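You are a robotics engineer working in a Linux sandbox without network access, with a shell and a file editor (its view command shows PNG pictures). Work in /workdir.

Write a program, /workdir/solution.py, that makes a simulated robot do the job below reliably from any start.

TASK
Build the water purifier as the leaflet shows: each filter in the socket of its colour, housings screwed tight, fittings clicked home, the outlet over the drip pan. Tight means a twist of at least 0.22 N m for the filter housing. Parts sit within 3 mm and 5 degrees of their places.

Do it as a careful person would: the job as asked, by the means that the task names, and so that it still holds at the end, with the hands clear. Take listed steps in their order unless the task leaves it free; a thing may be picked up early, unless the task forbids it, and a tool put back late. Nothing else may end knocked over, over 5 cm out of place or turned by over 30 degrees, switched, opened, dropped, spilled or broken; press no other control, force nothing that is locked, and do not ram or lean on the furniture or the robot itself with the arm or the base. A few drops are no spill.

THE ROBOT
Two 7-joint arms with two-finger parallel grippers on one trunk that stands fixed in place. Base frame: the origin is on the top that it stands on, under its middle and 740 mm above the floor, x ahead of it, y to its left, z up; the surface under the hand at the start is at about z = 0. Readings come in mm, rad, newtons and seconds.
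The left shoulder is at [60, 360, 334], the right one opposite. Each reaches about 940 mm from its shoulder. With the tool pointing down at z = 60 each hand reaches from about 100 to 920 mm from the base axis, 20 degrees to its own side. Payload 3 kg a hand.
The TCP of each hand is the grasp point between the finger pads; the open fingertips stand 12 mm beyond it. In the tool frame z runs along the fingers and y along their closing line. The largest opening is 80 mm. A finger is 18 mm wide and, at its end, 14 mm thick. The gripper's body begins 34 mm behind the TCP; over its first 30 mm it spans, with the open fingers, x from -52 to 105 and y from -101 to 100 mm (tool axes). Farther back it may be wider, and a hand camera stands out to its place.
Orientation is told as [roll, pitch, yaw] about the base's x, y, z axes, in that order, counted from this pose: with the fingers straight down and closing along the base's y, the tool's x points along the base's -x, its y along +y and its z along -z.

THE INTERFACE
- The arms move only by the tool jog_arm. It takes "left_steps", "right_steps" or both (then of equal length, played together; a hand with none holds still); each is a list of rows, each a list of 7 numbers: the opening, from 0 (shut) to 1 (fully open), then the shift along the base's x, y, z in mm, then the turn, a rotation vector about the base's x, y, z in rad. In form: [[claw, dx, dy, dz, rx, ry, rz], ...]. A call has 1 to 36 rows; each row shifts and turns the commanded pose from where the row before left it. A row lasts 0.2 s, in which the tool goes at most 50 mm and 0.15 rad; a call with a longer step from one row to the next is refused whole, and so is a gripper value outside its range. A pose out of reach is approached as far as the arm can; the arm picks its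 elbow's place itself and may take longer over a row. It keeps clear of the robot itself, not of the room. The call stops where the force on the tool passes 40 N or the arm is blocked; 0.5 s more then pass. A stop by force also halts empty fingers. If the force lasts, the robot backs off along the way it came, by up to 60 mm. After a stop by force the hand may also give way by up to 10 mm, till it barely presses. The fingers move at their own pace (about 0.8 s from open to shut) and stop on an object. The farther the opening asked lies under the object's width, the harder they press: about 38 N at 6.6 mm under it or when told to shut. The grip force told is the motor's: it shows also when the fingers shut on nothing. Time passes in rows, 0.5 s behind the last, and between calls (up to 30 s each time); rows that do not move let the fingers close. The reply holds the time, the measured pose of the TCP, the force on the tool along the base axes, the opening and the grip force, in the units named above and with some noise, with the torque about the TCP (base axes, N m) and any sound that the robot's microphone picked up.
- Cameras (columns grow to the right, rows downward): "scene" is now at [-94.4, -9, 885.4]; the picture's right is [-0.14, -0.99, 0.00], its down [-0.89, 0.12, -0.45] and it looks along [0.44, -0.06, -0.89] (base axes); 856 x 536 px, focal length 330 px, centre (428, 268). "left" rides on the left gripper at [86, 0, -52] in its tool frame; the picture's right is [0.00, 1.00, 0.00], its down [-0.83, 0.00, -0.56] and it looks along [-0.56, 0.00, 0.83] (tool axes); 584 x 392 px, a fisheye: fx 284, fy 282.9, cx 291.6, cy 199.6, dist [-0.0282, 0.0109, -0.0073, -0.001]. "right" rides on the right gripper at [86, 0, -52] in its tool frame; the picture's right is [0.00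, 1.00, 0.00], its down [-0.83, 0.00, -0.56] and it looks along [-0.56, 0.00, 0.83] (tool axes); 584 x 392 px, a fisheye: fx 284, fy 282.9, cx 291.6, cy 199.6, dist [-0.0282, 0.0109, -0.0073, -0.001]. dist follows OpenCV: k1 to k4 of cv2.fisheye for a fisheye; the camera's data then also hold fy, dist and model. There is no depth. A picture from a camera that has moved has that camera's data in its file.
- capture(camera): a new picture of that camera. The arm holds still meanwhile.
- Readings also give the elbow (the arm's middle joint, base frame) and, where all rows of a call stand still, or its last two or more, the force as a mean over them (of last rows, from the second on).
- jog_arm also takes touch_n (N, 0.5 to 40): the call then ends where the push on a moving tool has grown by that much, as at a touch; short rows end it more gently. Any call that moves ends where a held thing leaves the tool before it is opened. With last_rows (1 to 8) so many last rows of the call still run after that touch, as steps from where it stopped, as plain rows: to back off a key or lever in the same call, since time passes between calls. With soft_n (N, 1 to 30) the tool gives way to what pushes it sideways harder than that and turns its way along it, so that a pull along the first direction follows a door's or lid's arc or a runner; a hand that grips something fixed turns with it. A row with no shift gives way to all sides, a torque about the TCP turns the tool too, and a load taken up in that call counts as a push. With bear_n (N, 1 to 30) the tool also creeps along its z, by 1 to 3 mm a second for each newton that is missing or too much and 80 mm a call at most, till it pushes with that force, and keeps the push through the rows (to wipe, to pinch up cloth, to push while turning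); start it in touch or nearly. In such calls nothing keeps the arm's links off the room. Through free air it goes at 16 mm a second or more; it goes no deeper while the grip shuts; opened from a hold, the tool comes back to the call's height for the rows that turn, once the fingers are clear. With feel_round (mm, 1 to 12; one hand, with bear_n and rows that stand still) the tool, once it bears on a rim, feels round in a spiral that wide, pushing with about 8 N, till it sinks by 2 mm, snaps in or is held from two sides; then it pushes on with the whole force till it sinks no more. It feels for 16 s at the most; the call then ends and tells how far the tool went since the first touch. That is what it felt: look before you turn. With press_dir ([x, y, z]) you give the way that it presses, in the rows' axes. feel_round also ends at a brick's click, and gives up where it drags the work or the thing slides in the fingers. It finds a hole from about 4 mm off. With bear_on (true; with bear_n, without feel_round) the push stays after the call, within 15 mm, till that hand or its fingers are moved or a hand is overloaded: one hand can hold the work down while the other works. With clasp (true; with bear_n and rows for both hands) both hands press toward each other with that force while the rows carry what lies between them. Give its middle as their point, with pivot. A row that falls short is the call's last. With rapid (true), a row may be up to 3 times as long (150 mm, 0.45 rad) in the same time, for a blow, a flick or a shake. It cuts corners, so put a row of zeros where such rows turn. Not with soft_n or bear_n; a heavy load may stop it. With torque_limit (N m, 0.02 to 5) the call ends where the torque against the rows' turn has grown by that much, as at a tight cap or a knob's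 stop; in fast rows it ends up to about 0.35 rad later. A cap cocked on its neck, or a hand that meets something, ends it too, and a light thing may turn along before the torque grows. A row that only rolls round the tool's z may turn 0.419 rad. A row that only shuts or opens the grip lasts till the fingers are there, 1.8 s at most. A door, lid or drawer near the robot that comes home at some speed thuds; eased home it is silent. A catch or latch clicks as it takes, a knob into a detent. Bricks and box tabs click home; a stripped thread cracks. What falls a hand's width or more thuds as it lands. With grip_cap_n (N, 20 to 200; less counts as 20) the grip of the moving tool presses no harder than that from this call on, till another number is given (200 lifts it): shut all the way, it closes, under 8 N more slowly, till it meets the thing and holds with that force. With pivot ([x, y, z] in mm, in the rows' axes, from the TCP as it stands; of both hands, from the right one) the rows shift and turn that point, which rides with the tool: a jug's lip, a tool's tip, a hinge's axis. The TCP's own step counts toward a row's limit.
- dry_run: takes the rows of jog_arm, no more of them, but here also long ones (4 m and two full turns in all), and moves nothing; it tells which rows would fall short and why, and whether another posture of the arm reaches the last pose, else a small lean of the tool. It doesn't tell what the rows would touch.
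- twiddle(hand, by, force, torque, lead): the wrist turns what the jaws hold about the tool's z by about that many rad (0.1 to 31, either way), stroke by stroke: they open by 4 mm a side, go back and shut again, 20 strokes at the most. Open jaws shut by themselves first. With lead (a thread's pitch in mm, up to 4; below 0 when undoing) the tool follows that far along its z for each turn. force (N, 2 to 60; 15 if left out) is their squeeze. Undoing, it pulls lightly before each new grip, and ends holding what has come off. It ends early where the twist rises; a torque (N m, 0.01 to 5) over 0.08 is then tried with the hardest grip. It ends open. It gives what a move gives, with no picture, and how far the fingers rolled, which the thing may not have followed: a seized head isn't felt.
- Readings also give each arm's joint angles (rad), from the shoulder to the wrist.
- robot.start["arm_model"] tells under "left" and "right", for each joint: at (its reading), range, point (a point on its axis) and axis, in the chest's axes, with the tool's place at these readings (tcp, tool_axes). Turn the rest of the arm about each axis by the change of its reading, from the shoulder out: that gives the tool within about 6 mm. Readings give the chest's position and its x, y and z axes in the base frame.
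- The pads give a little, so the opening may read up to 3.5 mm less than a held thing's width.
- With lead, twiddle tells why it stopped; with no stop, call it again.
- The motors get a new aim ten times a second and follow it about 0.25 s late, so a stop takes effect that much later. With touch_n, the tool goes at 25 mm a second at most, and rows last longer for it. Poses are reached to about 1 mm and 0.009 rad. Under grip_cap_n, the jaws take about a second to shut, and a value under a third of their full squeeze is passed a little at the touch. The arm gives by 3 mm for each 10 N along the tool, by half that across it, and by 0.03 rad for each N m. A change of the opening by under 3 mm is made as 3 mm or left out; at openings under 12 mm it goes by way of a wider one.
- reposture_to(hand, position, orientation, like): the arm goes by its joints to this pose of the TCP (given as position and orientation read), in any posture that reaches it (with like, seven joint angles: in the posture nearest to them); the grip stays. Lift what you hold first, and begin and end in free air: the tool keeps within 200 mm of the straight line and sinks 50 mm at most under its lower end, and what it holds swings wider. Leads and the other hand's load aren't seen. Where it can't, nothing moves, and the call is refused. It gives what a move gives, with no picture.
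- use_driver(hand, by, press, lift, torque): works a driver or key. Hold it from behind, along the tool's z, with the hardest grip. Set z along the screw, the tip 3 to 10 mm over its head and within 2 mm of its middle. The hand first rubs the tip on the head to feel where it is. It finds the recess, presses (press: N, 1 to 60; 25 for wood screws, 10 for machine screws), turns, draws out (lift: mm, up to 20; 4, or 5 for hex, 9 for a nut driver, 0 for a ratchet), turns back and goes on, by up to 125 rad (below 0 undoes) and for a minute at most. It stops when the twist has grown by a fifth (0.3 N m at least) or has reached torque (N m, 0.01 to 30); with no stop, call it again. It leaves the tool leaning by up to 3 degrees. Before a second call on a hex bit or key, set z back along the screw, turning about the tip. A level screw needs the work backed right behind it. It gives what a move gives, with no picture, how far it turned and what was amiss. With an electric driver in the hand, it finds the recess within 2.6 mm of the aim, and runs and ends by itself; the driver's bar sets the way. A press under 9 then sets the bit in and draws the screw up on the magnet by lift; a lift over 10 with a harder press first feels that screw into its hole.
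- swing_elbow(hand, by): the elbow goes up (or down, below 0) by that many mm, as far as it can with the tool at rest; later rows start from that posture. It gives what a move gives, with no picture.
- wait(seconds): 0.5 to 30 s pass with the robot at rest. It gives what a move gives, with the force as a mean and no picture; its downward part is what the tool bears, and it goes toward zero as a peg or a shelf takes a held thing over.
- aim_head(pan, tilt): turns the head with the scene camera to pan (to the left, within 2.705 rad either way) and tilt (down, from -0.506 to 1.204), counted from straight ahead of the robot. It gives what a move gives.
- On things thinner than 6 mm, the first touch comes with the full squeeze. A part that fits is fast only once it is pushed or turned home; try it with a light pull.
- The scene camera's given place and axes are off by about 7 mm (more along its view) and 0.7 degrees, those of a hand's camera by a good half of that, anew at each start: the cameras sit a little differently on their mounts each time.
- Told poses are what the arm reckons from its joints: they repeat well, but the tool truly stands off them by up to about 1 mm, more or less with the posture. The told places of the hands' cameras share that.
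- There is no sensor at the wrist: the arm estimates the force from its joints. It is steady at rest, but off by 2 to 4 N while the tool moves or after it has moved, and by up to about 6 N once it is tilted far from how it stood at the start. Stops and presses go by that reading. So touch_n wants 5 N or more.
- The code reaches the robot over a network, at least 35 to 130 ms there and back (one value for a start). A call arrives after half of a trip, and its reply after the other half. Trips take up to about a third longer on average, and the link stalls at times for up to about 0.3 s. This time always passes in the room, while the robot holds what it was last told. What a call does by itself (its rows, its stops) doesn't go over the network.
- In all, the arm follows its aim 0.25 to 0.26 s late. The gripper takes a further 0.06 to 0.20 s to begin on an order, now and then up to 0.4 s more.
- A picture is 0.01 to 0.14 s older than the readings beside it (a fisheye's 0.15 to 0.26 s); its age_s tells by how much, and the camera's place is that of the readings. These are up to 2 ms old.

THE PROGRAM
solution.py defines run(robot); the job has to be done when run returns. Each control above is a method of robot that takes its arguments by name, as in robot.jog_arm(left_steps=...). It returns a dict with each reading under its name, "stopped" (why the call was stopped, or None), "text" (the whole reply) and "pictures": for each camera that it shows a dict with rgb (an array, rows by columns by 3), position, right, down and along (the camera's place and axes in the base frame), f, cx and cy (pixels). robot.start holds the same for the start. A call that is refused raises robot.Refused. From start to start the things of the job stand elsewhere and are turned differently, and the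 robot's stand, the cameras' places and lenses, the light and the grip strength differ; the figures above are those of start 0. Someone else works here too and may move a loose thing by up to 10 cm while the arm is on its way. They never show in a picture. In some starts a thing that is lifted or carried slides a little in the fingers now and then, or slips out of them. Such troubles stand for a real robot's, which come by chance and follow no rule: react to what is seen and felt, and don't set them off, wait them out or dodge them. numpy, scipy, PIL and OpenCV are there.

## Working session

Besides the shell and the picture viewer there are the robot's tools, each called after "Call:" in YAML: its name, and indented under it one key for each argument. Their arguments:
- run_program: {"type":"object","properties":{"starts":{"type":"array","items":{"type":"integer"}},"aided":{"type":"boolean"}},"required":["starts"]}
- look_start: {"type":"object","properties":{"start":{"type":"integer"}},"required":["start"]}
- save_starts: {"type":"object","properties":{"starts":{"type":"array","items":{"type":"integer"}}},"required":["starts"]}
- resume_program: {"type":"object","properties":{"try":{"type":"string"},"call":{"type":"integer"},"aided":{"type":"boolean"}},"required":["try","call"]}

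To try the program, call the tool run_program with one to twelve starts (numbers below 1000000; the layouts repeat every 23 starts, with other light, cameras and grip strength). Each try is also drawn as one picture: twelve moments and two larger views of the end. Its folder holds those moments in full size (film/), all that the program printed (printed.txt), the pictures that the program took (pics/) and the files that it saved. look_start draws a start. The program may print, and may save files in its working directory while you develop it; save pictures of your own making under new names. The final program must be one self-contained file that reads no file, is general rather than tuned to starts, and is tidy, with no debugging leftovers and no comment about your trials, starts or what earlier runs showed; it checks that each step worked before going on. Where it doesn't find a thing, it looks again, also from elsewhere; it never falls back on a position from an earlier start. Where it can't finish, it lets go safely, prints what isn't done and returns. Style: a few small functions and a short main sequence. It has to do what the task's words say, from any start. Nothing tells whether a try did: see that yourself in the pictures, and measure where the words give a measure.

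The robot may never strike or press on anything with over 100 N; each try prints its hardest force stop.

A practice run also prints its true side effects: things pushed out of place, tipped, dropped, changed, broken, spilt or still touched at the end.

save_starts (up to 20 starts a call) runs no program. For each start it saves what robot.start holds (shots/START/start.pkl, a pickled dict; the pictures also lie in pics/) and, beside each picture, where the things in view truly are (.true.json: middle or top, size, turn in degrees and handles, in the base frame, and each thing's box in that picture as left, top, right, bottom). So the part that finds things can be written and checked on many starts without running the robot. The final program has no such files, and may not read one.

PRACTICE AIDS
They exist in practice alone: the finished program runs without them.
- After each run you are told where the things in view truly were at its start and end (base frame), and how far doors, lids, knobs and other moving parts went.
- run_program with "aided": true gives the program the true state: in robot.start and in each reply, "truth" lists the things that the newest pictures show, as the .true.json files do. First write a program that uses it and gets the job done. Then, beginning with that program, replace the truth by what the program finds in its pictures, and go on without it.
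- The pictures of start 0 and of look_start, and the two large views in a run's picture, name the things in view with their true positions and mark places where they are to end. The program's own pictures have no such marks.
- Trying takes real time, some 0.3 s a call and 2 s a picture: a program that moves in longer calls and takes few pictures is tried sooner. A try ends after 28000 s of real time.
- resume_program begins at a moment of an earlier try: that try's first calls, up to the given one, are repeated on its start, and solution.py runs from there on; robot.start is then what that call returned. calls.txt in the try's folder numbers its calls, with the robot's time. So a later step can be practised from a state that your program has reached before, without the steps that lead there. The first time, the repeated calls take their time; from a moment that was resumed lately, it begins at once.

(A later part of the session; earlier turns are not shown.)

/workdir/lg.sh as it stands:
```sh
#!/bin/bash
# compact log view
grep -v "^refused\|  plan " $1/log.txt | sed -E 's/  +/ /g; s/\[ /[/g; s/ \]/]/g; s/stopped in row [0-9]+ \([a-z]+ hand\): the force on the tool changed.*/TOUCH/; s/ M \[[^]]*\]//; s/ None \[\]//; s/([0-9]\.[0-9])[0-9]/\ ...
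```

```bash
cd /workdir; for s in 29 47; do echo == $s; tail -15 runs/034_start$s/printed.txt | cut -c1-200; done; for s in 29 34 43 45 47 49; do echo == $s; ./lg.sh runs/034_start$s 150 | grep '^!!\|found\|drag\|shelve\|SLID\|\* ' | grep -v snap | head -70; done
```

```text
== 29
== 47
== 29
!! the fingers did not close on the gasket t204
 found gasket [112. -59. 4.] tilt 0 [0.7 1.0] err [-0.2 0.1 0.5]
 found housing [361. 399. 28.] tilt 89 [0.6 0.8] err [-0.2 0.6 -0.8]
 found housing [180. 475. 28.] tilt 89 [0.6 0.9] err [-0.4 0.9 -1.1]
 found gauge [53. 439. 14.] tilt 85 [0.5 0.6] astray 
 found outlet [417. 533. 14.] tilt 97 [0.6 0.9] 
== 34
 held 0.8 0.0 0.8 [0.3 -0.6 4.2] [1.4 -1.9 -2.4] SLID fit err [2.1 -1.7 -2.6] pick err [-0.6 0.4 -0.1]
!! the fingers did not close on the gasket t297
!! no free way for the right arm t299
 found gasket [105. 195. 4.] tilt 0 [0.7 0.9] err [0.9 -0.4 -0.1]
 * jog_arm t403 stopped in row 4 (right hand): the held thing left the tool; the commanded pose is now the measured one []
!! the gasket slipped out of the fingers t403
 found gasket [103. 196. 4.] tilt 0 [0.7 0.9] err [0.4 -0.6 -0.1]
 * twiddle t813 the twist at the wrist rose to the torque asked for []
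 * twiddle t960 the twist at the wrist rose to the torque asked for []
 * twiddle t1144 the twist at the wrist rose to the torque asked for []
 held 0.6 0.2 0.5 [5.0 -0.5 1.2] [-4.5 2.9 8.8] SLID fit err [-0.2 3.2 -0.2] pick err [0. 0.9 -1.7]
 * twiddle t1308 the twist at the wrist rose to the torque asked for []
 * reposture_to t1360 stopped (right hand): the held thing left the tool; the commanded pose is now the measured one ['heard: thud']
!! the jumper slipped out of the fingers t1360
 found jumper [610. -449. 9.] tilt 92 [0.7 0.9] 
 * reposture_to t1502 stopped (right hand): the held thing left the tool; the commanded pose is now the measured one ['heard: thud']
!! the jumper slipped out of the fingers t1502
 found jumper [692. -318. 15.] tilt 0 [0.7 0.9] 
!! the jumper does not go into its seat t1768
 * jog_arm t1844 TOUCH
 * reposture_to t1876 stopped (right hand): the held thing left the tool; the commanded pose is now the measured one []
!! the jumper slipped out of the fingers t1876
 found jumper [307. 8. 52.] tilt 74 [0.3 0.5] astray 
 shelve jumper pick 0.5 all 0.5
 held 0.8 0.0 0.8 [-1.6 0.6 1.4] [-1.1 -10.1 0.0] SLID fit pick 
 held 0.4 0.2 0.5 [3.0 1.2 0.] [-0. 0. 9.0] SLID fit pick 
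 * jog_arm t2168 TOUCH
 * jog_arm t2257 stopped in row 2 (left hand): the held thing left the tool; the commanded pose is now the measured one []
!! the jumper slipped out of the fingers t2257
 found jumper [354. 64. 50.] tilt 87 [0.4 0.6] astray 
 shelve jumper pick inf all inf
!! no way to move the jumper t2325
 drag jumper [354. 64. 50.] [-32. -32. 0.] lean 30 t2349
 dragged t2358 F [2.9 4.2 -1.] gap 0.0
 found jumper [352. 59. 49.] tilt 89 [0.4 0.6] astray 
 shelve jumper pick inf all inf
!! no way to move the jumper t2381
 drag jumper [352. 59. 49.] [-43. 12. 0.] lean 30 t2402
 dragged t2412 F [3.1 3.8 -1.8] gap 0.0
 found jumper [352. 58. 49.] tilt 90 [0.4 0.6] astray 
 shelve jumper pick inf all inf
!! no way to move the jumper t2434
 drag jumper [352. 58. 49.] [-39. -22. 0.] lean 30 t2454
 dragged t2463 F [0.9 -0.9 0.8] gap 0.0
!! the jumper is not where it was drawn to t2488
 found jumper [349. 59. 50.] tilt 88 [0.4 0.6] astray 
 shelve jumper pick 1.4 all 4.6
!! the right hand did not get to its place t2656
 shelve jumper pick 1.5 all 4.7
!! the left hand did not get to its place t2694
 shelve jumper pick 4.4 all 7.6
!! the right hand did not get to its place t2730
 shelve jumper pick 4.5 all 7.8
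!! no way to move the jumper t2748
 drag jumper [349. 58. 50.] [-39. -22. 0.] lean 30 t2763
 dragged t2772 F [2.1 3.8 0.4] gap 0.0
!! the jumper is not where it was drawn to t2793
 found jumper [349. 55. 49.] tilt 89 [0.4 0.6] astray 
 shelve jumper pick 5.4 all 8.7
!! the left hand did not get to its place t2873
 shelve jumper pick 5.5 all 8.8
!! the right hand did not get to its place t2909
 shelve jumper pick 8.4 all 11.6
!! the left hand did not get to its place t2946
 shelve jumper pick 8.6 all 11.9
!! no way to move the jumper t2970
== 43
!! the gasket is not where it was t241
 held 0.7 0.1 0.3 [3.1 1.8 -0.0] [-1.9 -0.0 -11.2] SLID fit err [0.3 1.1 -2.1] pick err [1.3 -2.3 -1.7]
 held 0.7 0.0 0.7 [4.9 -1.0 3.8] [0.1 -1.6 -0.8] SLID fit err [0.8 -0.4 1.1] pick err [0.4 1. 6.6]
 * twiddle t640 the twist at the wrist rose to the torque asked for []
 * twiddle t778 the twist at the wrist rose to the torque asked for []
 * twiddle t910 the twist at the wrist rose to the torque asked for []
 held 0.2 0.1 0.5 [6.5 22.9 -8.4] [-0.5 4.8 14.5] SLID fit err [1.5 -0.1 -0.5] pick err [-2.7 10.2 7.6]
 * twiddle t1040 the twist at the wrist rose to the torque asked for []
 * jog_arm t1061 stopped in row 4 (right hand): the held thing left the tool; the commanded pose is now the measured one []
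!! the jumper slipped out of the fingers t1061
 found jumper [462. 348. 15.] tilt 0 [0.7 0.9] 
 * jog_arm t1190 TOUCH
 * jog_arm t1233 stopped in row 7 (left hand): the force on the tool passed its limit at 40 N (the readings are from after the stop); the commanded po
 * jog_arm t1240 stopped in row 3 (left hand): the force on the tool passed its limit at 40 N (the readings are from after the stop); the commanded po
 * jog_arm t1241 stopped in row 3 (left hand): the force on the tool passed its limit at 40 N (the readings are from after the stop); the commanded po
!! the jumper does not click t1241
 * jog_arm t1300 stopped in row 4 (left hand): the held thing left the tool; the commanded pose is now the measured one []
!! the jumper slipped out of the fingers t1300
 found jumper [438. 561. 9.] tilt 92 [0.8 0.9] 
 * jog_arm t1413 stopped in row 11 (left hand): the force on the tool passed its limit at 50 N (the readings are from after the stop); the commanded p
 * jog_arm t1489 TOUCH
 * jog_arm t1563 TOUCH
 * jog_arm t1597 TOUCH
 * jog_arm t1618 stopped in row 4 (left hand): the held thing left the tool; the commanded pose is now the measured one []
!! the drip pan slipped out of the fingers t1618
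 found drip pan [256. -228. 9.] tilt 0 [0.7 0.9] err [0.5 1.3 0.1]
 found outlet [609. 370. 14.] tilt 97 [0.5 0.9] 
 * jog_arm t1801 stopped in row 4 (left hand): the held thing left the tool; the commanded pose is now the measured one []
!! the drip pan slipped out of the fingers t1801
 found drip pan [255. -227. 9.] tilt 0 [0.7 0.9] err [0.4 1.4 0.2]
!! no outlet is to be seen t2112
 found outlet [342. 116. 92.] tilt 110 [0.4 0.3] astray 
 shelve outlet pick inf all inf
!! no way to move the outlet t2280
 drag outlet [342. 116. 92.] [-43. -12. 0.] lean 0 t2307
 dragged t2317 F [0.7 -1.7 1.6] gap 0.0 None ['stops so far: 4, the hardest at 50 N']
!! the outlet is not where it was drawn to t2338
 found outlet [359. 48. 70.] tilt 96 [0.3 0.4] astray 
 shelve outlet pick inf all inf
!! no way to move the outlet t2536
 drag outlet [359. 48. 70.] [-43. 12. 0.] lean 0 t2554
 dragged t2564 F [1.2 -0.7 2.7] gap 0.0 None ['stops so far: 4, the hardest at 50 N']
!! the outlet is not where it was drawn to t2586
 found outlet [609. 370. 14.] tilt 97 [0.6 0.9] 
 * jog_arm t2768 stopped in row 4 (left hand): the held thing left the tool; the commanded pose is now the measured one []
!! the outlet slipped out of the fingers t2768
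 found outlet [615. 371. 14.] tilt 97 [0.6 0.9] 
 * jog_arm t2859 stopped in row 4 (left hand): the held thing left the tool; the commanded pose is now the measured one []
!! the outlet slipped out of the fingers t2859
 found outlet [644. 363. 42.] tilt 96 [0.4 0.6] astray 
 shelve outlet pick 1.9 all 3.3
!! the fingers did not close on the outlet t3107
 shelve outlet pick 1.9 all 3.7
!! no way to move the outlet t3157
 drag outlet [644. 363. 42.] [-12. 43. 0.] lean 0 t3172
 dragged t3181 F [-0.4 -2.2 0.1] gap 0.0 None ['stops so far: 4, the hardest at 50 N']
 found outlet [620. 369. 14.] tilt 97 [0.5 0.9] 
 held 0.4 0.1 0.4 [5.1 -0.2 -0.] [-0.1 0.7 0.8] SLID fit pick 
 * jog_arm t3269 TOUCH
== 45
!! no way to move the gasket t263
 shelve carbon filter pick 1.0 all 1.1
 held 0.8 0.0 0.8 [1.8 0.3 -2.6] [-1.2 0.9 0.1] SLID fit err [0. -0.2 1.2] pick err [2.1 -0.4 -1.2]
 * twiddle t714 the twist at the wrist rose to the torque asked for []
 * twiddle t841 the twist at the wrist rose to the torque asked for []
 * twiddle t1013 the twist at the wrist rose to the torque asked for []
 * twiddle t1161 the twist at the wrist rose to the torque asked for []
 held 0.6 0.3 0.5 [-2.5 -0.8 0.] [0. -0. 0.4] SLID fit pick 
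!! the jumper has been moved t1198
 found jumper [422. -264. 9.] tilt 92 [0.7 0.9] 
!! the gauge has been moved t1342
 held 0.8 0.0 0.8 [1.9 0.1 -3.5] [-0.1 1.7 0.0] SLID fit pick 
 found gauge [346. -124. 13.] tilt 0 [0.7 0.8] err [0.4 0.2 0.]
!! the gauge has been moved t1473
 * reposture_to t1480 stopped (right hand): the held thing left the tool; the commanded pose is now the measured one ['heard: thud']
!! the jumper slipped out of the fingers t1480
 found jumper [352. -35. 9.] tilt 92 [0.7 0.9] 
 found gauge [346. -124. 13.] tilt 0 [0.7 0.9] err [0.2 -0.5 -0.]
 found jumper [247. 806. 9.] tilt 92 [0.8 0.9] 
!! the gauge has been moved t1678
 found gauge [346. -124. 13.] tilt 0 [0.7 0.8] err [0.3 0.3 0.]
 held 0.7 0.0 0.7 [5.0 -0.8 2.1] [0.2 8.5 -4.9] SLID fit pick 
!! the gauge has been moved t1927
!! the left hand was hindered: TOUCH
!! the left hand was hindered: TOUCH
!! the left hand was hindered: TOUCH
!! the left hand was hindered: TOUCH
!! the left hand was hindered: TOUCH
!! the left hand was hindered: TOUCH
!! the left hand was hindered: TOUCH
!! the left hand was hindered: TOUCH
!! the left hand was hindered: TOUCH
!! the left hand was hindered: TOUCH
!! the left hand was hindered: TOUCH
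 held 0.7 0.0 0.7 [1.6 0.1 -3.2] [-0.0 0.2 0.0] SLID fit pick 
!! the left hand was hindered: TOUCH
!! the left hand was hindered: TOUCH
== 47
!! the fingers did not close on the gasket t131
 found gasket [193. -85. 4.] tilt 0 [0.6 0.9] err [-0.8 0.8 0.4]
 found housing [639. 403. 28.] tilt 89 [0.6 0.8] err [-0. -0.1 -0.8]
 found housing [516. -259. 28.] tilt 89 [0.6 0.8] err [1.4 -0.4 -0.9]
!! no gasket is to be seen t462
 found gasket [187. 392. 4.] tilt 0 [0.6 0.9] err [0.6 -0.1 -0.2]
 found gasket [201. 512. 4.] tilt 0 [0.4 0.9] err [1.2 -1.1 -0.1]
 found jumper [61. 279. 13.] tilt 119 [0.1 0.7] astray 
 found mineral filter [289. -216. 48.] tilt 0 [0.4 0.7] err [-1.4 0.4 0.2]
 found housing [516. -259. 28.] tilt 89 [0.5 0.8] err [1.1 -0.5 -1.1]
 found jumper [288. -396. 10.] tilt 92 [0.7 0.9] 
 found mineral filter [290. -216. 48.] tilt 0 [0.4 0.7] err [-0.3 -0.1 0.2]
 found drip grid [311. 302. 10.] tilt 0 [0.7 0.7] err [1.2 -0.4 0.]
 found housing [539. -406. 28.] tilt 89 [0.5 0.8] err [1.2 -0.4 -0.8]
 found housing [639. 402. 28.] tilt 89 [0.6 0.8] err [-0.4 -0.8 -0.7]
 found gasket [184. 388. 14.] tilt 42 [0.1 0.7] astray err [-2.1 -3.7 10.1]
 found housing [-94. 95. 8.] tilt 89 [0.1 0.4] astray 
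== 49
!! the fingers did not close on the gasket t245
 found gasket [529. -265. 4.] tilt 0 [0.7 0.9] err [-0.6 0.6 0.]
 found housing [134. -643. 28.] tilt 89 [0.6 0.8] err [0. 0.6 -1.1]
 * jog_arm t560 stopped in row 3 (left hand): the force on the tool passed its limit at 40 N (the readings are from after the stop); the commanded pos
 * jog_arm t794 stopped in row 4 (right hand): the held thing left the tool; the commanded pose is now the measured one []
!! the mineral filter slipped out of the fingers t794
 found mineral filter [439. -638. 18.] tilt 91 [0.7 1.] err [-0.2 0.9 -0.4]
 found jumper [572. 139. 9.] tilt 92 [0.7 0.9] 
 found housing [514. 20. 28.] tilt 89 [0.5 0.7] err [0.4 0.7 -1.]
 * twiddle t1477 the twist at the wrist rose to the torque asked for []
 * reposture_to t1502 stopped (right hand): the held thing left the tool; the commanded pose is now the measured one []
!! the housing slipped out of the fingers t1502
 found housing [173. -644. 28.] tilt 89 [0.6 0.8] err [-0.8 0.1 -1.]
 found outlet [579. 318. 14.] tilt 97 [0.6 0.9] 
 found jumper [572. 138. 9.] tilt 92 [0.7 0.9] 
 * twiddle t1870 the twist at the wrist rose to the torque asked for []
 * twiddle t1997 the twist at the wrist rose to the torque asked for []
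!! the fingers did not close on the housing t2030
!! no free way for the left arm t2068
 * twiddle t2274 the twist at the wrist rose to the torque asked for []
 held 0.5 0.3 0.6 [3.5 -0.0 -0.] [0.0 0. 5.5] SLID fit pick 
 * jog_arm t2308 TOUCH
 * jog_arm t2354 TOUCH
 * jog_arm t2476 TOUCH
 * jog_arm t2541 TOUCH
 * jog_arm t2583 TOUCH
 held 0.8 0.0 0.8 [-0.0 2.1 0.5] [-0.9 -1.0 0.4] SLID fit err [0.2 1.3 -0.5] pick err [-0.1 -0.6 -0.1]
 * jog_arm t2715 TOUCH
```

```bash
cd /workdir; free -m; cat /sys/fs/cgroup/memory.max /sys/fs/cgroup/memory.peak /sys/fs/cgroup/memory.events 2>/dev/null; df -h /workdir | tail -1; for s in 29 47; do ls runs/034_start$s | head -8 | tr '\n' ' '; cat runs/034_start$s/printed.txt | tail -5; ./lg.sh runs/034_start$s 170 | tail -12; done
```

```text
               total        used        free      shared  buff/cache   available
Mem:            3987         357        3151          13         711        3629
Swap:              0           0           0
/dev/vda        252G  7.2G   75G   9% /
calls.txt film film.png log.txt p001.pkl p002.pkl p003.pkl p004.pkl  guesses [('housing', 0.6, 0.9), ('housing', 0.6, 0.9), ('housing', 0.5, 0.9), ('housing', 0.5, 0.9)]
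 found housing [180. 475. 28.] tilt 89 [0.6 0.9] err [-0.4 0.9 -1.1]
 guesses [('gauge', 0.5, 0.6), ('gauge', 0.5, 0.6), ('gauge', 0.3, 0.5), ('jumper', 0.2, 0.5)]
 found gauge [53. 439. 14.] tilt 85 [0.5 0.6] astray 
 guesses [('jumper', 0.0, 0.4), ('jumper', 0.0, 0.4), ('jumper', 0.0, 0.3), ('outlet', 0.0, 0.3)]
 place outlet [403. 519. 41.] [0.3 0.7] t432
 left? jumper [199.6 163.9 9.1] 0.5 1 
 left? gauge [52.9 438.7 13.5] 0.4 2 
 left? drip pan [587.0 -338.3 9.] 0.5 1 err [0. -0.3 0.]
 guesses [('outlet', 0.6, 0.9), ('outlet', 0.3, 0.9), ('jumper', 0.2, 0.5), ('jumper', 0.2, 0.4)]
 found outlet [417. 533. 14.] tilt 97 [0.6 0.9] 
STEP gasket 4 t478
calls.txt film film.png log.txt p001.pkl p002.pkl p003.pkl p004.pkl  left? gauge [124.7 -221.3 13.3] 0.4 1 err [-1.2 0.6 0.3]
 guesses [('housing', 0.6, 0.8), ('housing', 0.4, 0.8), ('housing', 0.3, 0.8), ('mineral filter', 0.4, 0.2)]
 found housing [639. 402. 28.] tilt 89 [0.6 0.8] err [-0.4 -0.8 -0.7]
 guesses [('gasket', 0.0, 0.3), ('gasket', 0.0, 0.2), ('mineral filter', 0.0, 0.2), ('gasket', 0.0, 0.2)]
 place gasket [644. 256. 119.] [0.2 0.3] t982
 guesses [('gasket', 0.2, 0.3), ('gasket', 0.3, 0.3), ('housing', 0.1, 0.3), ('gasket', 0.3, 0.2)]
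 place gasket [114. -305. 31.] [0.0 0.3] t1017
 guesses [('gasket', 0.1, 0.6), ('gasket', 0.1, 0.5), ('gasket', 0.1, 0.5), ('housing', 0.0, 0.3)]
 place gasket [736. 248. 25.] [0.1 0.2] t1054
 found gasket [184. 388. 14.] tilt 42 [0.1 0.7] astray err [-2.1 -3.7 10.1]
 found housing [-94. 95. 8.] tilt 89 [0.1 0.4] astray 
STEP gasket 3 t1073
```

```bash
cd /workdir; ./lg.sh runs/034_start29 170 | sed -n '/STEP gasket 3/,$p' | head -70; ./lg.sh runs/034_start47 170 | head -40
```

```text
STEP gasket 3 t165
 take gasket left t165 grasp 0 w 4.8 lean 0 hover 90 open 19.8
 sight gasket [0.9] [-0.4 -0.5 0.1] err [-0.9 0.7 0.1]
 gap 4.8 20.0 [-0. 0.1 -0.3 -0.1 0.0 0.0]
 lifted 4.4 37.2
 held 0.7 0.0 0.7 [-0.1 0.6 0.1] [-0.5 -1.0 0.9] fit err [0.2 0.8 0.3] pick err [-0.4 0.6 0.2]
 whole 0.7 n47 z133 [0.1 -0.5] true [0.4 0.1] 0.4
 close 0.6 [0.1 -0.3 0.4]
 slip t187 [0.1 0.4 2.7 -0.1 0.1 -0.1] F [-1.7 -0.9 1.7] gap 4.4
 slip t188 [-0.0 0.4 0.3 -0.1 0.2 -0.1] F [-1.8 1. 4.7] gap 4.4
 base 0.8 [0.3 0.2 -0.] true [0.4 0.1] 0.4
 sits 0.5 [2.5 4.9 1.5 0.1 0.5 0.]
 hangs 0.4
 truth gasket [0.6 -0.2 15.9] yaw 141.0 tilt 9 [46.0, 67.0]
STEP gasket 4 t192
 take gasket left t192 grasp 12 w 4.8 lean 30 hover 90 open 19.8
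 sight gasket [0.8] [-0.1 -0.1 0.0] err [-0.2 0.6 0.1]
 gap 0.0 28.3 [-0.1 0.0 -0.3 -0. -0.1 -0.0]
!! the fingers did not close on the gasket t204
 refind base 0.9 [0.1 -0.1 0. 0.0 -0.0 0.0]
 true [0.5 0.3] 0.4
 left? gasket [124.7 -8.4 4.0] 0.1 4 
 place gasket [112. -60. 4.] [0.5 1.] t246
 left? outlet [417.1 532.9 13.6] 0.5 1 
 guesses [('gasket', 0.7, 1.0), ('gasket', 0.7, 1.0), ('gasket', 0.4, 0.4), ('gasket', 0.4, 0.3)]
 found gasket [112. -59. 4.] tilt 0 [0.7 1.0] err [-0.2 0.1 0.5]
 guesses [('outlet', 0.1, 0.3), ('housing', 0.0, 0.3), ('outlet', 0.1, 0.2), ('outlet', 0.1, 0.2)]
 place housing [361. 398. 28.] [0.6 0.9] t342
 left? jumper [152.6 -485.5 9.0] 0.4 1 
 left? gauge [68.5 -184.0 13.0] 0.3 1 err [-0.5 -0. 0.1]
 guesses [('housing', 0.6, 0.8), ('housing', 0.5, 0.8), ('housing', 0.3, 0.8), ('gauge', 0.5, 0.2)]
 found housing [361. 399. 28.] tilt 89 [0.6 0.8] err [-0.2 0.6 -0.8]
 guesses [('gauge', 0.2, 0.5), ('gauge', 0.2, 0.3), ('gauge', 0.3, 0.2), ('gauge', 0.1, 0.2)]
 place housing [180. 475. 28.] [0.5 0.9] t390
 guesses [('housing', 0.6, 0.9), ('housing', 0.6, 0.9), ('housing', 0.5, 0.9), ('housing', 0.5, 0.9)]
 found housing [180. 475. 28.] tilt 89 [0.6 0.9] err [-0.4 0.9 -1.1]
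 guesses [('gauge', 0.5, 0.6), ('gauge', 0.5, 0.6), ('gauge', 0.3, 0.5), ('jumper', 0.2, 0.5)]
 found gauge [53. 439. 14.] tilt 85 [0.5 0.6] astray 
 guesses [('jumper', 0.0, 0.4), ('jumper', 0.0, 0.4), ('jumper', 0.0, 0.3), ('outlet', 0.0, 0.3)]
 place outlet [403. 519. 41.] [0.3 0.7] t432
 left? jumper [199.6 163.9 9.1] 0.5 1 
 left? gauge [52.9 438.7 13.5] 0.4 2 
 left? drip pan [587.0 -338.3 9.] 0.5 1 err [0. -0.3 0.]
 guesses [('outlet', 0.6, 0.9), ('outlet', 0.3, 0.9), ('jumper', 0.2, 0.5), ('jumper', 0.2, 0.4)]
 found outlet [417. 533. 14.] tilt 97 [0.6 0.9] 
STEP gasket 4 t478
base [298.2 139.1 -0.1 0.0 0.0 177.6] [array([0.8, -1.3, -6.1, 0.0, -0.0, 0.3]), array([-5.6, -1.1, 0.3, -0.3, 0.0, -0.1])] [0.9 1. 1. 1. 1. 1. 1. 1. 0.9 1. 0.9 0.9 0.9 0
leaflet [0.8 0.8 0.7 0.4 0.8 0.3]
sockets [[0.799999809265137, 0.09999999776482582, 0.0, 0.0], [0.0, 0.999999976158142, 0.0, 0.0], [0.0, 0.0, 1.0, 0.0], [0.0, 0.0, 0.0999999821186066, 0.899999856948853]]
STEP gasket 1 t83
 take gasket left t83 grasp 8 w 4.8 lean 0 hover 90 open 19.8
 sight gasket [0.9] [-1.4 -0.9 0.1] err [-1.1 -0.4 0.1]
 gap 0.0 22.0 [-0.1 -0.1 -0.2 -0.0 -0.1 -0.1]
!! the fingers did not close on the gasket t131
 refind base 0.8 [0.0 0.3 0.1 0.0 -0.0 -0.1]
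 true [-0.2 0.2] 0.5
 left? gasket [252.9 -48.4 4.1] 0.0 4 
 place gasket [195. -86. 4.] [0.0 1.0] t189
 guesses [('gasket', 0.6, 0.9), ('gasket', 0.6, 0.9), ('gasket', 0.3, 0.4), ('gasket', 0.3, 0.4)]
 found gasket [193. -85. 4.] tilt 0 [0.6 0.9] err [-0.8 0.8 0.4]
 guesses [('housing', 0.1, 0.4), ('housing', 0.2, 0.3), ('housing', 0.0, 0.3), ('housing', 0.1, 0.2)]
 place housing [640. 404. 28.] [0.5 0.9] t265
 left? gauge [125.5 -221.9 13.1] 0.4 1 err [-0.5 0.1 0.1]
 guesses [('housing', 0.6, 0.8), ('housing', 0.4, 0.8), ('housing', 0.3, 0.8), ('housing', 0.3, 0.4)]
 found housing [639. 403. 28.] tilt 89 [0.6 0.8] err [-0. -0.1 -0.8]
 guesses [('mineral filter', 0.0, 0.1)]
 place housing [516. -259. 28.] [0.5 0.9] t295
 left? gasket [212.8 -169.6 4.1] 0.4 2 err [0.9 -0.6 0.1]
 left? housing [345.3 475.2 27.9] 0.4 1 err [1.3 0.3 -1.1]
 left? gauge [125.5 -221.9 13.1] 0.5 2 err [-0.5 0.1 0.1]
 guesses [('housing', 0.6, 0.8), ('housing', 0.3, 0.8), ('housing', 0.3, 0.8), ('housing', 0.3, 0.4)]
 found housing [516. -259. 28.] tilt 89 [0.6 0.8] err [1.4 -0.4 -0.9]
 guesses [('gasket', 0.1, 0.4), ('gasket', 0.1, 0.4), ('gasket', 0.1, 0.3), ('gasket', 0.0, 0.3)]
STEP gasket 1 t333
 take gasket left t333 grasp 8 w 4.8 lean 0 hover 90 open 19.8
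 sight gasket [0.9] [-1.4 0.1 0.1] err [-0.5 -0.5 0.2]
 gap 4.8 19.7 [-0.4 0.6 -0.3 0.1 -0.0 0.1]
 lifted 4.4 38.5
 held 0.8 0.0 0.8 [-0.4 -0.2 1.8] [0.7 -1.4 -1.1] fit err [0.7 -1. -0.7] pick err [-0.7 0.1 -0.1]
 whole 0.7 n71 z142 [0.1 0.3] true [-0.2 0.2] 0.5
 close 0.5 [0.1 0.4 0.2]
 slip t382 [0.6 0.2 2.5 -0.0 0.1 0.1] F [0.5 -0.9 0.4] gap 4.4
 slip t383 [1.2 0.3 0.2 -0.1 0.2 0.1] F [-1.5 1.1 4.8] gap 4.4
 base 0.8 [0.3 0.4 0.2] true [-0.2 0.2] 0.5
 sits 0.2 [-0.4 0.5 0.1 -0.0 -0.0 -0.]
 hangs 0.7
```

```bash
cd /workdir; ./lg.sh runs/034_start45 170 | awk '/t1678/{f=1} f' | head -64; tail -12 runs/034_start45/calls.txt | cut -c1-260
```

```text
!! the gauge has been moved t1678
 held 0.6 0.7 0.9 [0. 0. 0.] [-0. -0. 0.] fit pick 
 down t1693 [-0.0 -2.8 0.3 0.2 0.1 0.3] F [1.5 2.9 1.7] gap 55.7 TOUCH
 sight jumper [0.9 0.4] [0.5 -1.3 0.0] 
 refind base 0.9 [0.1 -0.0 -0.0 0.0 0. -0.0]
 true [0.5 0.6] -0.3
 place gauge [347. -124. 13.] [0.6 0.9] t1749
 guesses [('gauge', 0.7, 0.8), ('gauge', 0.7, 0.6), ('gauge', 0.8, 0.6), ('gauge', 0.7, 0.6)]
 found gauge [346. -124. 13.] tilt 0 [0.7 0.8] err [0.3 0.3 0.]
STEP jumper 1 t1781
 take jumper right t1781 grasp 26 w 30 lean 22 hover 90 open 45
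 sight jumper [0.9 0.4] [-1.0 0.3 0.0] 
 gap 29.7 16.4 [-0.0 0.2 -0.2 0.1 -0.1 0.0]
 lifted 29.2 42.6
 held 0.8 0.0 0.8 [0.8 -0.1 -0.1] [0.0 3.9 -0.4] fit pick 
 left? gauge [346.3 -123.7 13.0] 0.3 1 err [0.3 0.3 0.]
 down t1817 [0.5 2.6 -0.4 0.0 0.2 -0.] F [0.4 -2.6 2.1] gap 29.2 TOUCH
 sight jumper [0.9 0.4] [0.6 0.5 0.0] 
 take jumper right t1821 grasp 11 w 57 lean 32 hover 90 open 72
 sight jumper [0.8 0.4] [0.2 -1.4 0.0] 
 gap 57.5 17.1 [-0.0 0.0 0.0 0.1 0.0 0.0]
 lifted 55.2 43.8
 held 0.7 0.0 0.7 [5.0 -0.8 2.1] [0.2 8.5 -4.9] SLID fit pick 
 left? gauge [346.3 -123.7 13.0] 0.4 1 err [0.3 0.3 0.]
 down t1851 [0.0 1.3 3.8 -0.0 0.0 0.2] F [-0.2 -1.1 1.8] gap 55.2 TOUCH
 sight jumper [0.8] [4.3 -0.2 0.0] 
 take jumper right t1854 grasp 0 w 57 lean 0 hover 90 open 72
 sight jumper [0.8] [-0.0 0.2 0.0] 
 gap 58.2 17.3 [0.1 -0.3 -0.3 -0.1 -0.0 -0.0]
 lifted 57.7 42.8
 held 0.5 0.5 0.7 [0. 0. 0.] [0. 0. -0.] fit pick 
 whole 0.4 n5 z135 [-0.7 -0.1] true [0.5 0.6] -0.3
 close 0.5 [-0.7 -0.1 0.0]
 touch t1879 [0.6 -0.2 1.4 -0.1 -0.1 0.3] F [0.6 -0.1 1.8] gap 57.7 TOUCH
 bear t1880 [0.9 -0.2 1.3 -0.1 -0.3 0.3] F [-0.1 -0.7 9.3] gap 57.7
 push t1882 [0.4 -0.1 1.4 -0.1 -0.1 0.3] F [0. 1.1 1.2] gap 57.7 TOUCH
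 * jog_arm t1886 ['heard: snap']
 push t1886 [0.7 0.1 0.1 -0.1 -0.1 0.2] F [-4.2 -8.9 22.6] gap 57.7 None ['heard: snap']
 base 0.6 [-0.1 0.2 0.1] true [0.5 0.6] -0.3
 sits 0.4 [-0.1 -1.1 0.4 0.1 -0.0 0.0]
STEP jumper 2 t1890
 take jumper left t1890 grasp 5 w 57 lean 47 hover 90 open 72
 sight jumper [0.9 0.4] [-0.7 0.7 0.0] 
 gap 55.9 21.2 [0.3 0.4 -1.1 -0.0 0.2 -0.1]
 lifted 55.7 42.9
 held 0.5 0.5 0.6 [0. 0. 0.] [-0. 0. -0.] fit pick 
 left? gauge [346.3 -123.7 13.0] 0.5 1 err [0.3 0.3 0.]
!! the gauge has been moved t1927
 held 0.8 0.0 0.8 [1.2 -0.1 -1.8] [-0.1 0.0 0.0] fit pick 
!! the left hand was hindered: TOUCH
 held 0.8 0.0 0.8 [1.2 0.3 -2.6] [-0.3 0.1 0.3] fit pick 
!! the left hand was hindered: TOUCH
 held 0.8 0.0 0.8 [0.9 0.1 -2.4] [-0.0 0.2 0.3] fit pick 
!! the left hand was hindered: TOUCH
 held 0.8 0.0 0.8 [1.2 0.1 -2.6] [-0.4 0.3 0.0] fit pick 
!! the left hand was hindered: TOUCH
 held 0.8 0.0 0.8 [1.2 0.0 -2.3] [-0.3 0.3 -0.1] fit pick 
!! the left hand was hindered: TOUCH
 held 0.8 0.0 0.8 [1.4 -0.0 -2.6] [-0.2 0.2 -0.1] fit pick 
!! the left hand was hindered: TOUCH
 held 0.7 0.0 0.7 [1.1 -0.0 -2.4] [-0.1 0.3 -0.0] fit pick 
!! the left hand was hindered: TOUCH
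 held 0.7 0.0 0.7 [1.4 -0.2 -2.1] [0.3 0.2 -0.2] fit pick 
!! the left hand was hindered: TOUCH
1125 2024.3 s jog_arm
1126 2026.5 s reposture_to
1127 2027.5 s reposture_to
1128 2028.5 s wait
1129 2028.6 s capture
1130 2029.7 s jog_arm
1131 2030.7 s jog_arm
1132 2031.6 s jog_arm
1133 2033.2 s jog_arm
1134 2035.4 s reposture_to
1135 2036.8 s reposture_to
1136 2039.0 s reposture_to
```

```bash
cd /workdir; ./lg.sh runs/034_start43 200 | awk '/t1190/{f=1} /t1489/{f=0} f' | grep -v guesses | cut -c1-150; ./lg.sh runs/034_start43 170 | grep -B6 -A8 "not where it was t241"
```

```text
 * jog_arm t1190 TOUCH
 push t1190 [0.6 -0.0 0.2 0.1 -0.0 -0.1] F [-1.2 -1.6 2.2] gap 58.0 TOUCH
 base 0.8 [0.5 0.1 0.0] true [-0.7 -0.1] 0.0
 sits 0.6 [-0.0 -0.5 1.3 -0. 0.1 0.0]
STEP jumper 2 t1194
 take jumper left t1194 grasp 11 w 57 lean 32 hover 90 open 72
 sight jumper [0.9 0.4] [-0.4 1.4 0.1] 
 gap 58.0 20.7 [0.2 -0.3 -0.4 0.0 0.0 -0.0]
 lifted 57.6 34.7
 held 0.6 0.6 0.7 [0. 0. 0.] [-0. -0. 0.] fit pick 
 whole 0.6 n13 z186 [-0.5 0.4] true [-0.7 -0.1] 0.0
 close 0.6 [-0.2 0.0 0.0]
 * jog_arm t1233 stopped in row 7 (left hand): the force on the tool passed its limit at 40 N (the readings are from after the stop); the commanded po
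 touch t1233 [0.0 0.4 0.8 0.1 -0.0 0.] F [1.3 0.7 -0.7] gap 57.6 stopped in row 7 (left hand): the force on the tool passed its limit at 40 N (the rea
 bear t1234 [-0.1 0.7 0.3 0.5 -0.0 0.] F [-1.4 2.1 9.9] gap 57.6 None ['stops so far: 1, the hardest at 40 N']
 push t1236 [-0.2 0.6 0.4 0.4 0. 0.0] F [-0.2 1.7 1.9] gap 57.6 TOUCH
 push t1238 [-0.4 0.3 0.5 0.3 0. -0.0] F [-5.7 7.1 21.1] gap 57.6 TOUCH
 * jog_arm t1240 stopped in row 3 (left hand): the force on the tool passed its limit at 40 N (the readings are from after the stop); the commanded po
 push t1240 [-0.3 0.9 0.9 0.5 -0.0 -0.0] F [1. 2.2 2.5] gap 57.6 stopped in row 3 (left hand): the force on the tool passed its limit at 40 N (the rea
 * jog_arm t1241 stopped in row 3 (left hand): the force on the tool passed its limit at 40 N (the readings are from after the stop); the commanded po
 push t1241 [-0.1 1.0 0.5 0.4 -0.0 -0.1] F [0.8 1. 1.] gap 57.6 stopped in row 3 (left hand): the force on the tool passed its limit at 40 N (the read
!! the jumper does not click t1241
 held 0.4 0.3 0.5 [0. 0. 0.] [0. -0. -0.] fit pick 
 down t1257 [0.8 0.1 -0.0 0.3 -0.0 -0.1] F [-1.2 -0.4 2.7] gap 57.6 TOUCH
 sight jumper [0.7 0.3] [-0.6 1.5 0.1] 
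 refind base 0.9 [0.1 0.0 -0.0 0.0 -0.0 -0.]
 true [-0.7 0.1] 0.0
STEP jumper 2 t1284
 take jumper left t1284 grasp 11 w 57 lean 32 hover 90 open 72
 sight jumper [0.8 0.3] [0.8 0.8 0.0] 
 gap 57.6 19.9 [-0.2 0.1 -0.2 0.0 -0.0 -0.0]
 * jog_arm t1300 stopped in row 4 (left hand): the held thing left the tool; the commanded pose is now the measured one []
!! the jumper slipped out of the fingers t1300
 refind base 0.9 [0.0 -0.1 -0. 0. -0.0 -0.0]
 true [-0.5 0.1] 0.0
 left? gauge [433.3 -460.4 12.9] 0.5 1 err [1.4 -0.4 -0.]
 place jumper [438. 561. 9.] [0.7 0.9] t1341
 found jumper [438. 561. 9.] tilt 92 [0.8 0.9] 
STEP jumper 2 t1365
 take jumper left t1365 grasp 11 w 57 lean 32 hover 90 open 72
 sight jumper [0.9 0.4] [0.1 0.9 0.1] 
 gap 58.0 20.6 [0.3 0.1 -0.6 0. -0.1 0.1]
 lifted 57.2 32.9
 held 0.6 0.5 0.6 [0. 0. 0.] [0. 0. -0.] fit pick 
 whole 0.6 n13 z187 [-0.0 0.8] true [-0.5 0.1] 0.0
 close 0.7 [-0.2 0.3 0.0]
 touch t1407 [-0.3 1.4 2.8 0.1 -0.0 0.0] F [-3. 3.1 2.5] gap 56.2 TOUCH
 bear t1408 [-0.0 1.7 1.4 -0.0 0.0 -0.1] F [-4.4 3.7 7.3] gap 56.2 None ['stops so far: 3, the hardest at 40 N']
 push t1410 [-0.1 1.8 1.1 0.0 0. 0.0] F [-2.7 3.6 3.7] gap 56.2 TOUCH
 * jog_arm t1413 stopped in row 11 (left hand): the force on the tool passed its limit at 50 N (the readings are from after the stop); the commanded p
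 push t1413 [-0.1 2.7 -0.4 0.5 0.0 -0.1] F [0.8 2.4 3.] gap 56.2 stopped in row 11 (left hand): the force on the tool passed its limit at 50 N (the re
 base 0.7 [-0.3 -0.1 -0.0] true [-0.5 0.1] 0.0
 sits 0.7 [-0.5 0.0 0.9 0.2 -0.3 0.7]
STEP jumper 3 t1417
 take jumper right t1417 grasp 22 w 30 lean 22 hover 90 open 45
 sight jumper [0.9 0.4] [-0.3 0.0 0.0] 
 gap 29.5 20.7 [-0. -0.0 -0.0 -0.2 0. -0.0]
 lifted 29.5 34.0
 held 0.8 0.0 0.8 [0.4 0.7 -1.1] [-0.8 0.9 1.5] fit pick 
 left? gauge [433.3 -460.4 12.9] 0.4 1 err [1.4 -0.4 -0.]
 down t1450 [-0.6 0.1 0.4 -0.0 0.2 -0.0] F [-0.1 -1.1 0.2] gap 29.5 TOUCH
 sight jumper [0.9 0.4] [-0.4 1.0 0.0] 
 take jumper right t1454 grasp 6 w 57 lean 37 hover 90 open 72
 sight jumper [0.8 0.4] [-0.3 0.0 0.0] 
 gap 56.9 20.6 [0.4 -0.3 -0.5 0.1 0.0 -0.1]
 lifted 56.5 33.8
 held 0.4 0.4 0.5 [0. 0. 0.] [0. -0. 0.] fit pick 
 whole 0.1 n22 z43 [-0.2 0.5] true [-0.5 0.1] 0.0
 close 0.2 [-0.8 0.4 -0.1]
 touch t1482 [0.2 -0.6 2.4 -0.1 -0.0 0.0] F [-1.2 -1.2 3.] gap 56.2 TOUCH
 bear t1484 [-0.0 -0.4 2.3 -0.1 0.0 -0.0] F [-2.8 -2.1 9.2] gap 56.2 None ['stops so far: 4, the hardest at 50 N']
 push t1486 [-0.0 -0.5 2.3 0.1 0.1 -0.0] F [-1.4 -0.6 3.7] gap 56.2 TOUCH
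 sits 0.8 [0.5 0.0 -0.7 0.6 0.4 -0.]
 hangs 0.4
 truth gasket [0.4 -0.5 3.9] yaw 8.0 tilt 0 [40.0, 48.0]
STEP gasket 4 t223
 take gasket left t223 grasp 15 w 4.8 lean 52 hover 90 open 19.8
 sight gasket [0.3] [0. 0. 0.] err [0.1 0.4 -0.]
!! the gasket is not where it was t241
 refind base 0.9 [0.2 -0.1 -0.1 -0. 0.0 0.0]
 true [-0.4 -0.2] 0.0
 left? gauge [433.3 -460.4 12.9] 0.4 1 err [1.4 -0.4 -0.]
STEP gasket 4 t294
 take gasket left t294 grasp 7 w 4.8 lean 52 hover 90 open 19.8
 sight gasket [0.7] [0.8 0.5 0.] err [0.6 0.6 -0.1]
 gap 4.0 21.5 [-0.1 -0.4 0.1 -0.0 -0.1 0.1]
 lifted 3.6 35.0
```

```bash
cd /workdir; grep -n "t123[3-9]\|t124[01]\|t141[0-3]" runs/034_start43/log.txt | cut -c1-420; cat t40.py; grep -n "t560" -B8 -A6 runs/034_start49/log.txt | cut -c1-260
```

```text
281:    * jog_arm t1233 stopped in row 7 (left hand): the force on the tool passed its limit at 40 N (the readings are from after the stop); the commanded pose is now the mea []
282:    touch t1233 [ 0.01  0.46  0.86  0.13 -0.06  0.  ] F [ 1.3  0.7 -0.7] M [ 0.01 -0.09 -0.04] gap 57.6 stopped in row 7 (left hand): the force on the tool passed its limit at 40 N (the readings are from after the stop); the commanded pose is now the measured one ['stops so far: 1, the hardest at 40 N']
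283:    bear t1234 [-0.19  0.71  0.3   0.53 -0.05  0.  ] F [-1.4  2.1  9.9] M [ 0.03  0.29 -0.06] gap 57.6 None ['stops so far: 1, the hardest at 40 N']
284:    push t1236 [-0.21  0.69  0.41  0.47  0.    0.02] F [-0.2  1.7  1.9] M [-0.1  -0.14 -0.03] gap 57.6 stopped in row 4 (left hand): the force on the tool changed by as much as was asked; the commanded pose now lies on the row's line, as far along as the tool got ['stops so far: 1, the hardest at 40 N']
285:    push t1238 [-0.42  0.34  0.53  0.36  0.   -0.05] F [-5.7  7.1 21.1] M [ 0.39  1.41 -0.32] gap 57.6 stopped in row 11 (left hand): the force on the tool changed by as much as was asked; the commanded pose now lies on the row's line, as far along as the tool got ['stops so far: 1, the hardest at 40 N']
286:    * jog_arm t1240 stopped in row 3 (left hand): the force on the tool passed its limit at 40 N (the readings are from after the stop); the commanded pose is now the mea []
287:    push t1240 [-0.3   0.93  0.9   0.59 -0.06 -0.07] F [1.  2.2 2.5] M [-0.12  0.2  -0.23] gap 57.6 stopped in row 3 (left hand): the force on the tool passed its limit at 40 N (the readings are from after the stop); the commanded pose is now the measured one ['stops so far: 2, the hardest at 40 N']
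288:    * jog_arm t1241 stopped in row 3 (left hand): the force on the tool passed its limit at 40 N (the readings are from after the stop); the commanded pose is now the mea []
289:    push t1241 [-0.12  1.09  0.51  0.47 -0.06 -0.18] F [0.8 1.  1. ] M [ 0.02 -0.09 -0.08] gap 57.6 stopped in row 3 (left hand): the force on the tool passed its limit at 40 N (the readings are from after the stop); the commanded pose is now the measured one ['stops so far: 3, the hardest at 40 N']
290:!! the jumper does not click t1241
323:    push t1410 [-0.13  1.85  1.14  0.03  0.    0.04] F [-2.7  3.6  3.7] M [ 0.03  0.01 -0.24] gap 56.2 stopped in row 7 (left hand): the force on the tool changed by as much as was asked; the commanded pose now lies on the row's line, as far along as the tool got ['stops so far: 3, the hardest at 40 N']
324:    * jog_arm t1413 stopped in row 11 (left hand): the force on the tool passed its limit at 50 N (the readings are from after the stop); the commanded pose is now the me ['heard: snap']
325:    push t1413 [-0.17  2.75 -0.43  0.54  0.03 -0.12] F [0.8 2.4 3. ] M [ 0.02  0.13 -0.25] gap 56.2 stopped in row 11 (left hand): the force on the tool passed its limit at 50 N (the readings are from after the stop); the commanded pose is now the measured one ['heard: snap', 'stops so far: 4, the hardest at 50 N']
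from pt import *
import sys
d=sys.argv[1]; t0,t1=map(float,sys.argv[2:4]); n=int(sys.argv[4])
V=list(shots(d,lambda r:t0<=r['reading']['time']<=t1))[:n]; print([(v.k,round(v.t)) for v in V]); show(V,3,scale=.8)
84-    sits 0.69 [-5.75  2.31  1.71 -0.23  0.41  0.  ]
85-    hangs 0.85
86-refused 1 [ 0.23 -0.38  0.35  2.11 -0.05  1.1   0.61] [ 0.  -0.9  0.   2.1  0.   1.3  0. ]
87-refused 0 [ 0.62 -0.4  -0.04  2.69 -0.02  0.85 -2.55] [ 0.  -0.9  0.   2.1  0.   1.3  0. ]
88-    refind base 0.95 [-0.1  -0.07 -0.06 -0.    0.   -0.02]
89-     true [-0.1 -0.6] 0.0
90-    sits 0.59 [-2.44 -2.29  2.09 -0.07  0.14  0.  ]
91-    hangs 0.94
92:    * jog_arm t560 stopped in row 3 (left hand): the force on the tool passed its limit at 40 N (the readings are from after the stop); the commanded pose is now the mea []
93-    base 0.84 [ 0.75 -0.03 -0.  ] true [-0.1 -0.6] 0.0
94-    sits 0.93 [ 0.66  0.53  0.32 -0.12 -0.32 -0.  ]
95-    hangs 0.61
96-    truth gasket [ 0.62 -0.12  4.23] yaw 95.0 tilt 0 [40.0, 48.0]
97-STEP gasket 3 t562
98-  plan gasket direct 1.3 best 1.3
```

```bash
cd /workdir; cat pt.py; python t40.py runs/034_start43 1215 1260 3; cp v/a.png v/a1.png; python t40.py runs/034_start45 1890 1945 3
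```

```text
from dv import *
def at(d, times):
    """views nearest before the given times"""
    s=pickle.load(open(d+'/state.pkl','rb')); cams={n:Camera() for n in('left','right','scene')}
    for n,(m,w) in s['cams'].items(): cams[n].mount,cams[n].woods=m,w
    F=sorted(glob.glob(d+'/p[0-9]*.pkl'))
    idx=d+'/times.json'
    if not os.path.exists(idx): json.dump([pickle.load(open(f,'rb'))['reading']['time'] for f in F],open(idx,'w'))
    T=np.array(json.load(open(idx))); V=[]
    for t in times:
        k=np.flatnonzero(T<=t+.6)[-1]; r=pickle.load(open(F[k],'rb'))
        v=View(r['reply']['pictures'][r['name']],cams[r['name']],r['balls']); v.r=r; v.name=r['name']; v.truth=r['reply'].get('truth'); v.k=k+1; v.t=T[k]
        if v.name!='scene': v.tool=frame(r['reading'][v.name+'_position'],Rotation.from_euler('xyz',r['reading'][v.name+'_orientation']).as_matrix())@DOWN
        V.append(v)
    return V,s
def show(V,cols=3,crop=None,scale=1):
    ims=[]
    for v in V:
        im=u8(v.rgb,1.2)
        if crop: im=im[crop[1]:crop[3],crop[0]:crop[2]]
        im=cv2.resize(im,None,fx=scale,fy=scale,interpolation=cv2.INTER_CUBIC if scale>1 else cv2.INTER_AREA).copy()
        cv2.putText(im,'%d t%.0f'%(v.k,v.t),(4,14),0,.5,(255,255,0),1); ims.append(im)
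    tile(ims,cols)

def shots(d, sel=None):
    """views with the state that the program had when it took them"""
    for k,f in enumerate(sorted(glob.glob(d+'/p[0-9]*.pkl')),1):
        if sel is not None and not callable(sel) and k not in sel: continue
        r=pickle.load(open(f,'rb'))
        if callable(sel) and not sel(r): continue
        cam=Camera(); cam.mount,cam.woods=r['cams'][r['name']]
        v=View(r['reply']['pictures'][r['name']],cam,r['balls']); v.r=r; v.name=r['name']; v.truth=r['reply'].get('truth'); v.k=k; v.t=r['reading']['time']; v.tag=' '.join(r['tag'])
        if v.name!='scene': v.tool=frame(r['reading'][v.name+'_position'],Rotation.from_euler('xyz',r['reading'][v.name+'_orientation']).as_matrix())@DOWN
        v.parts=[Thing(kd.shape,p,3,kd) for kd,(p,_) in zip(KIT,r['parts'])]
        for p,(_,seat) in zip(v.parts,r['parts']): p.seat=seat
        v.base=Thing(BASE,r['base'],1.5); v.load=None
        if v.name in r['loads']: i,v.held,v.hold=r['loads'][v.name]; v.load=v.parts[i]; v.load.pose=v.tool@v.held
        yield v
[(84, 1229), (85, 1253)]
[(165, 1890), (166, 1912), (167, 1927)]
```

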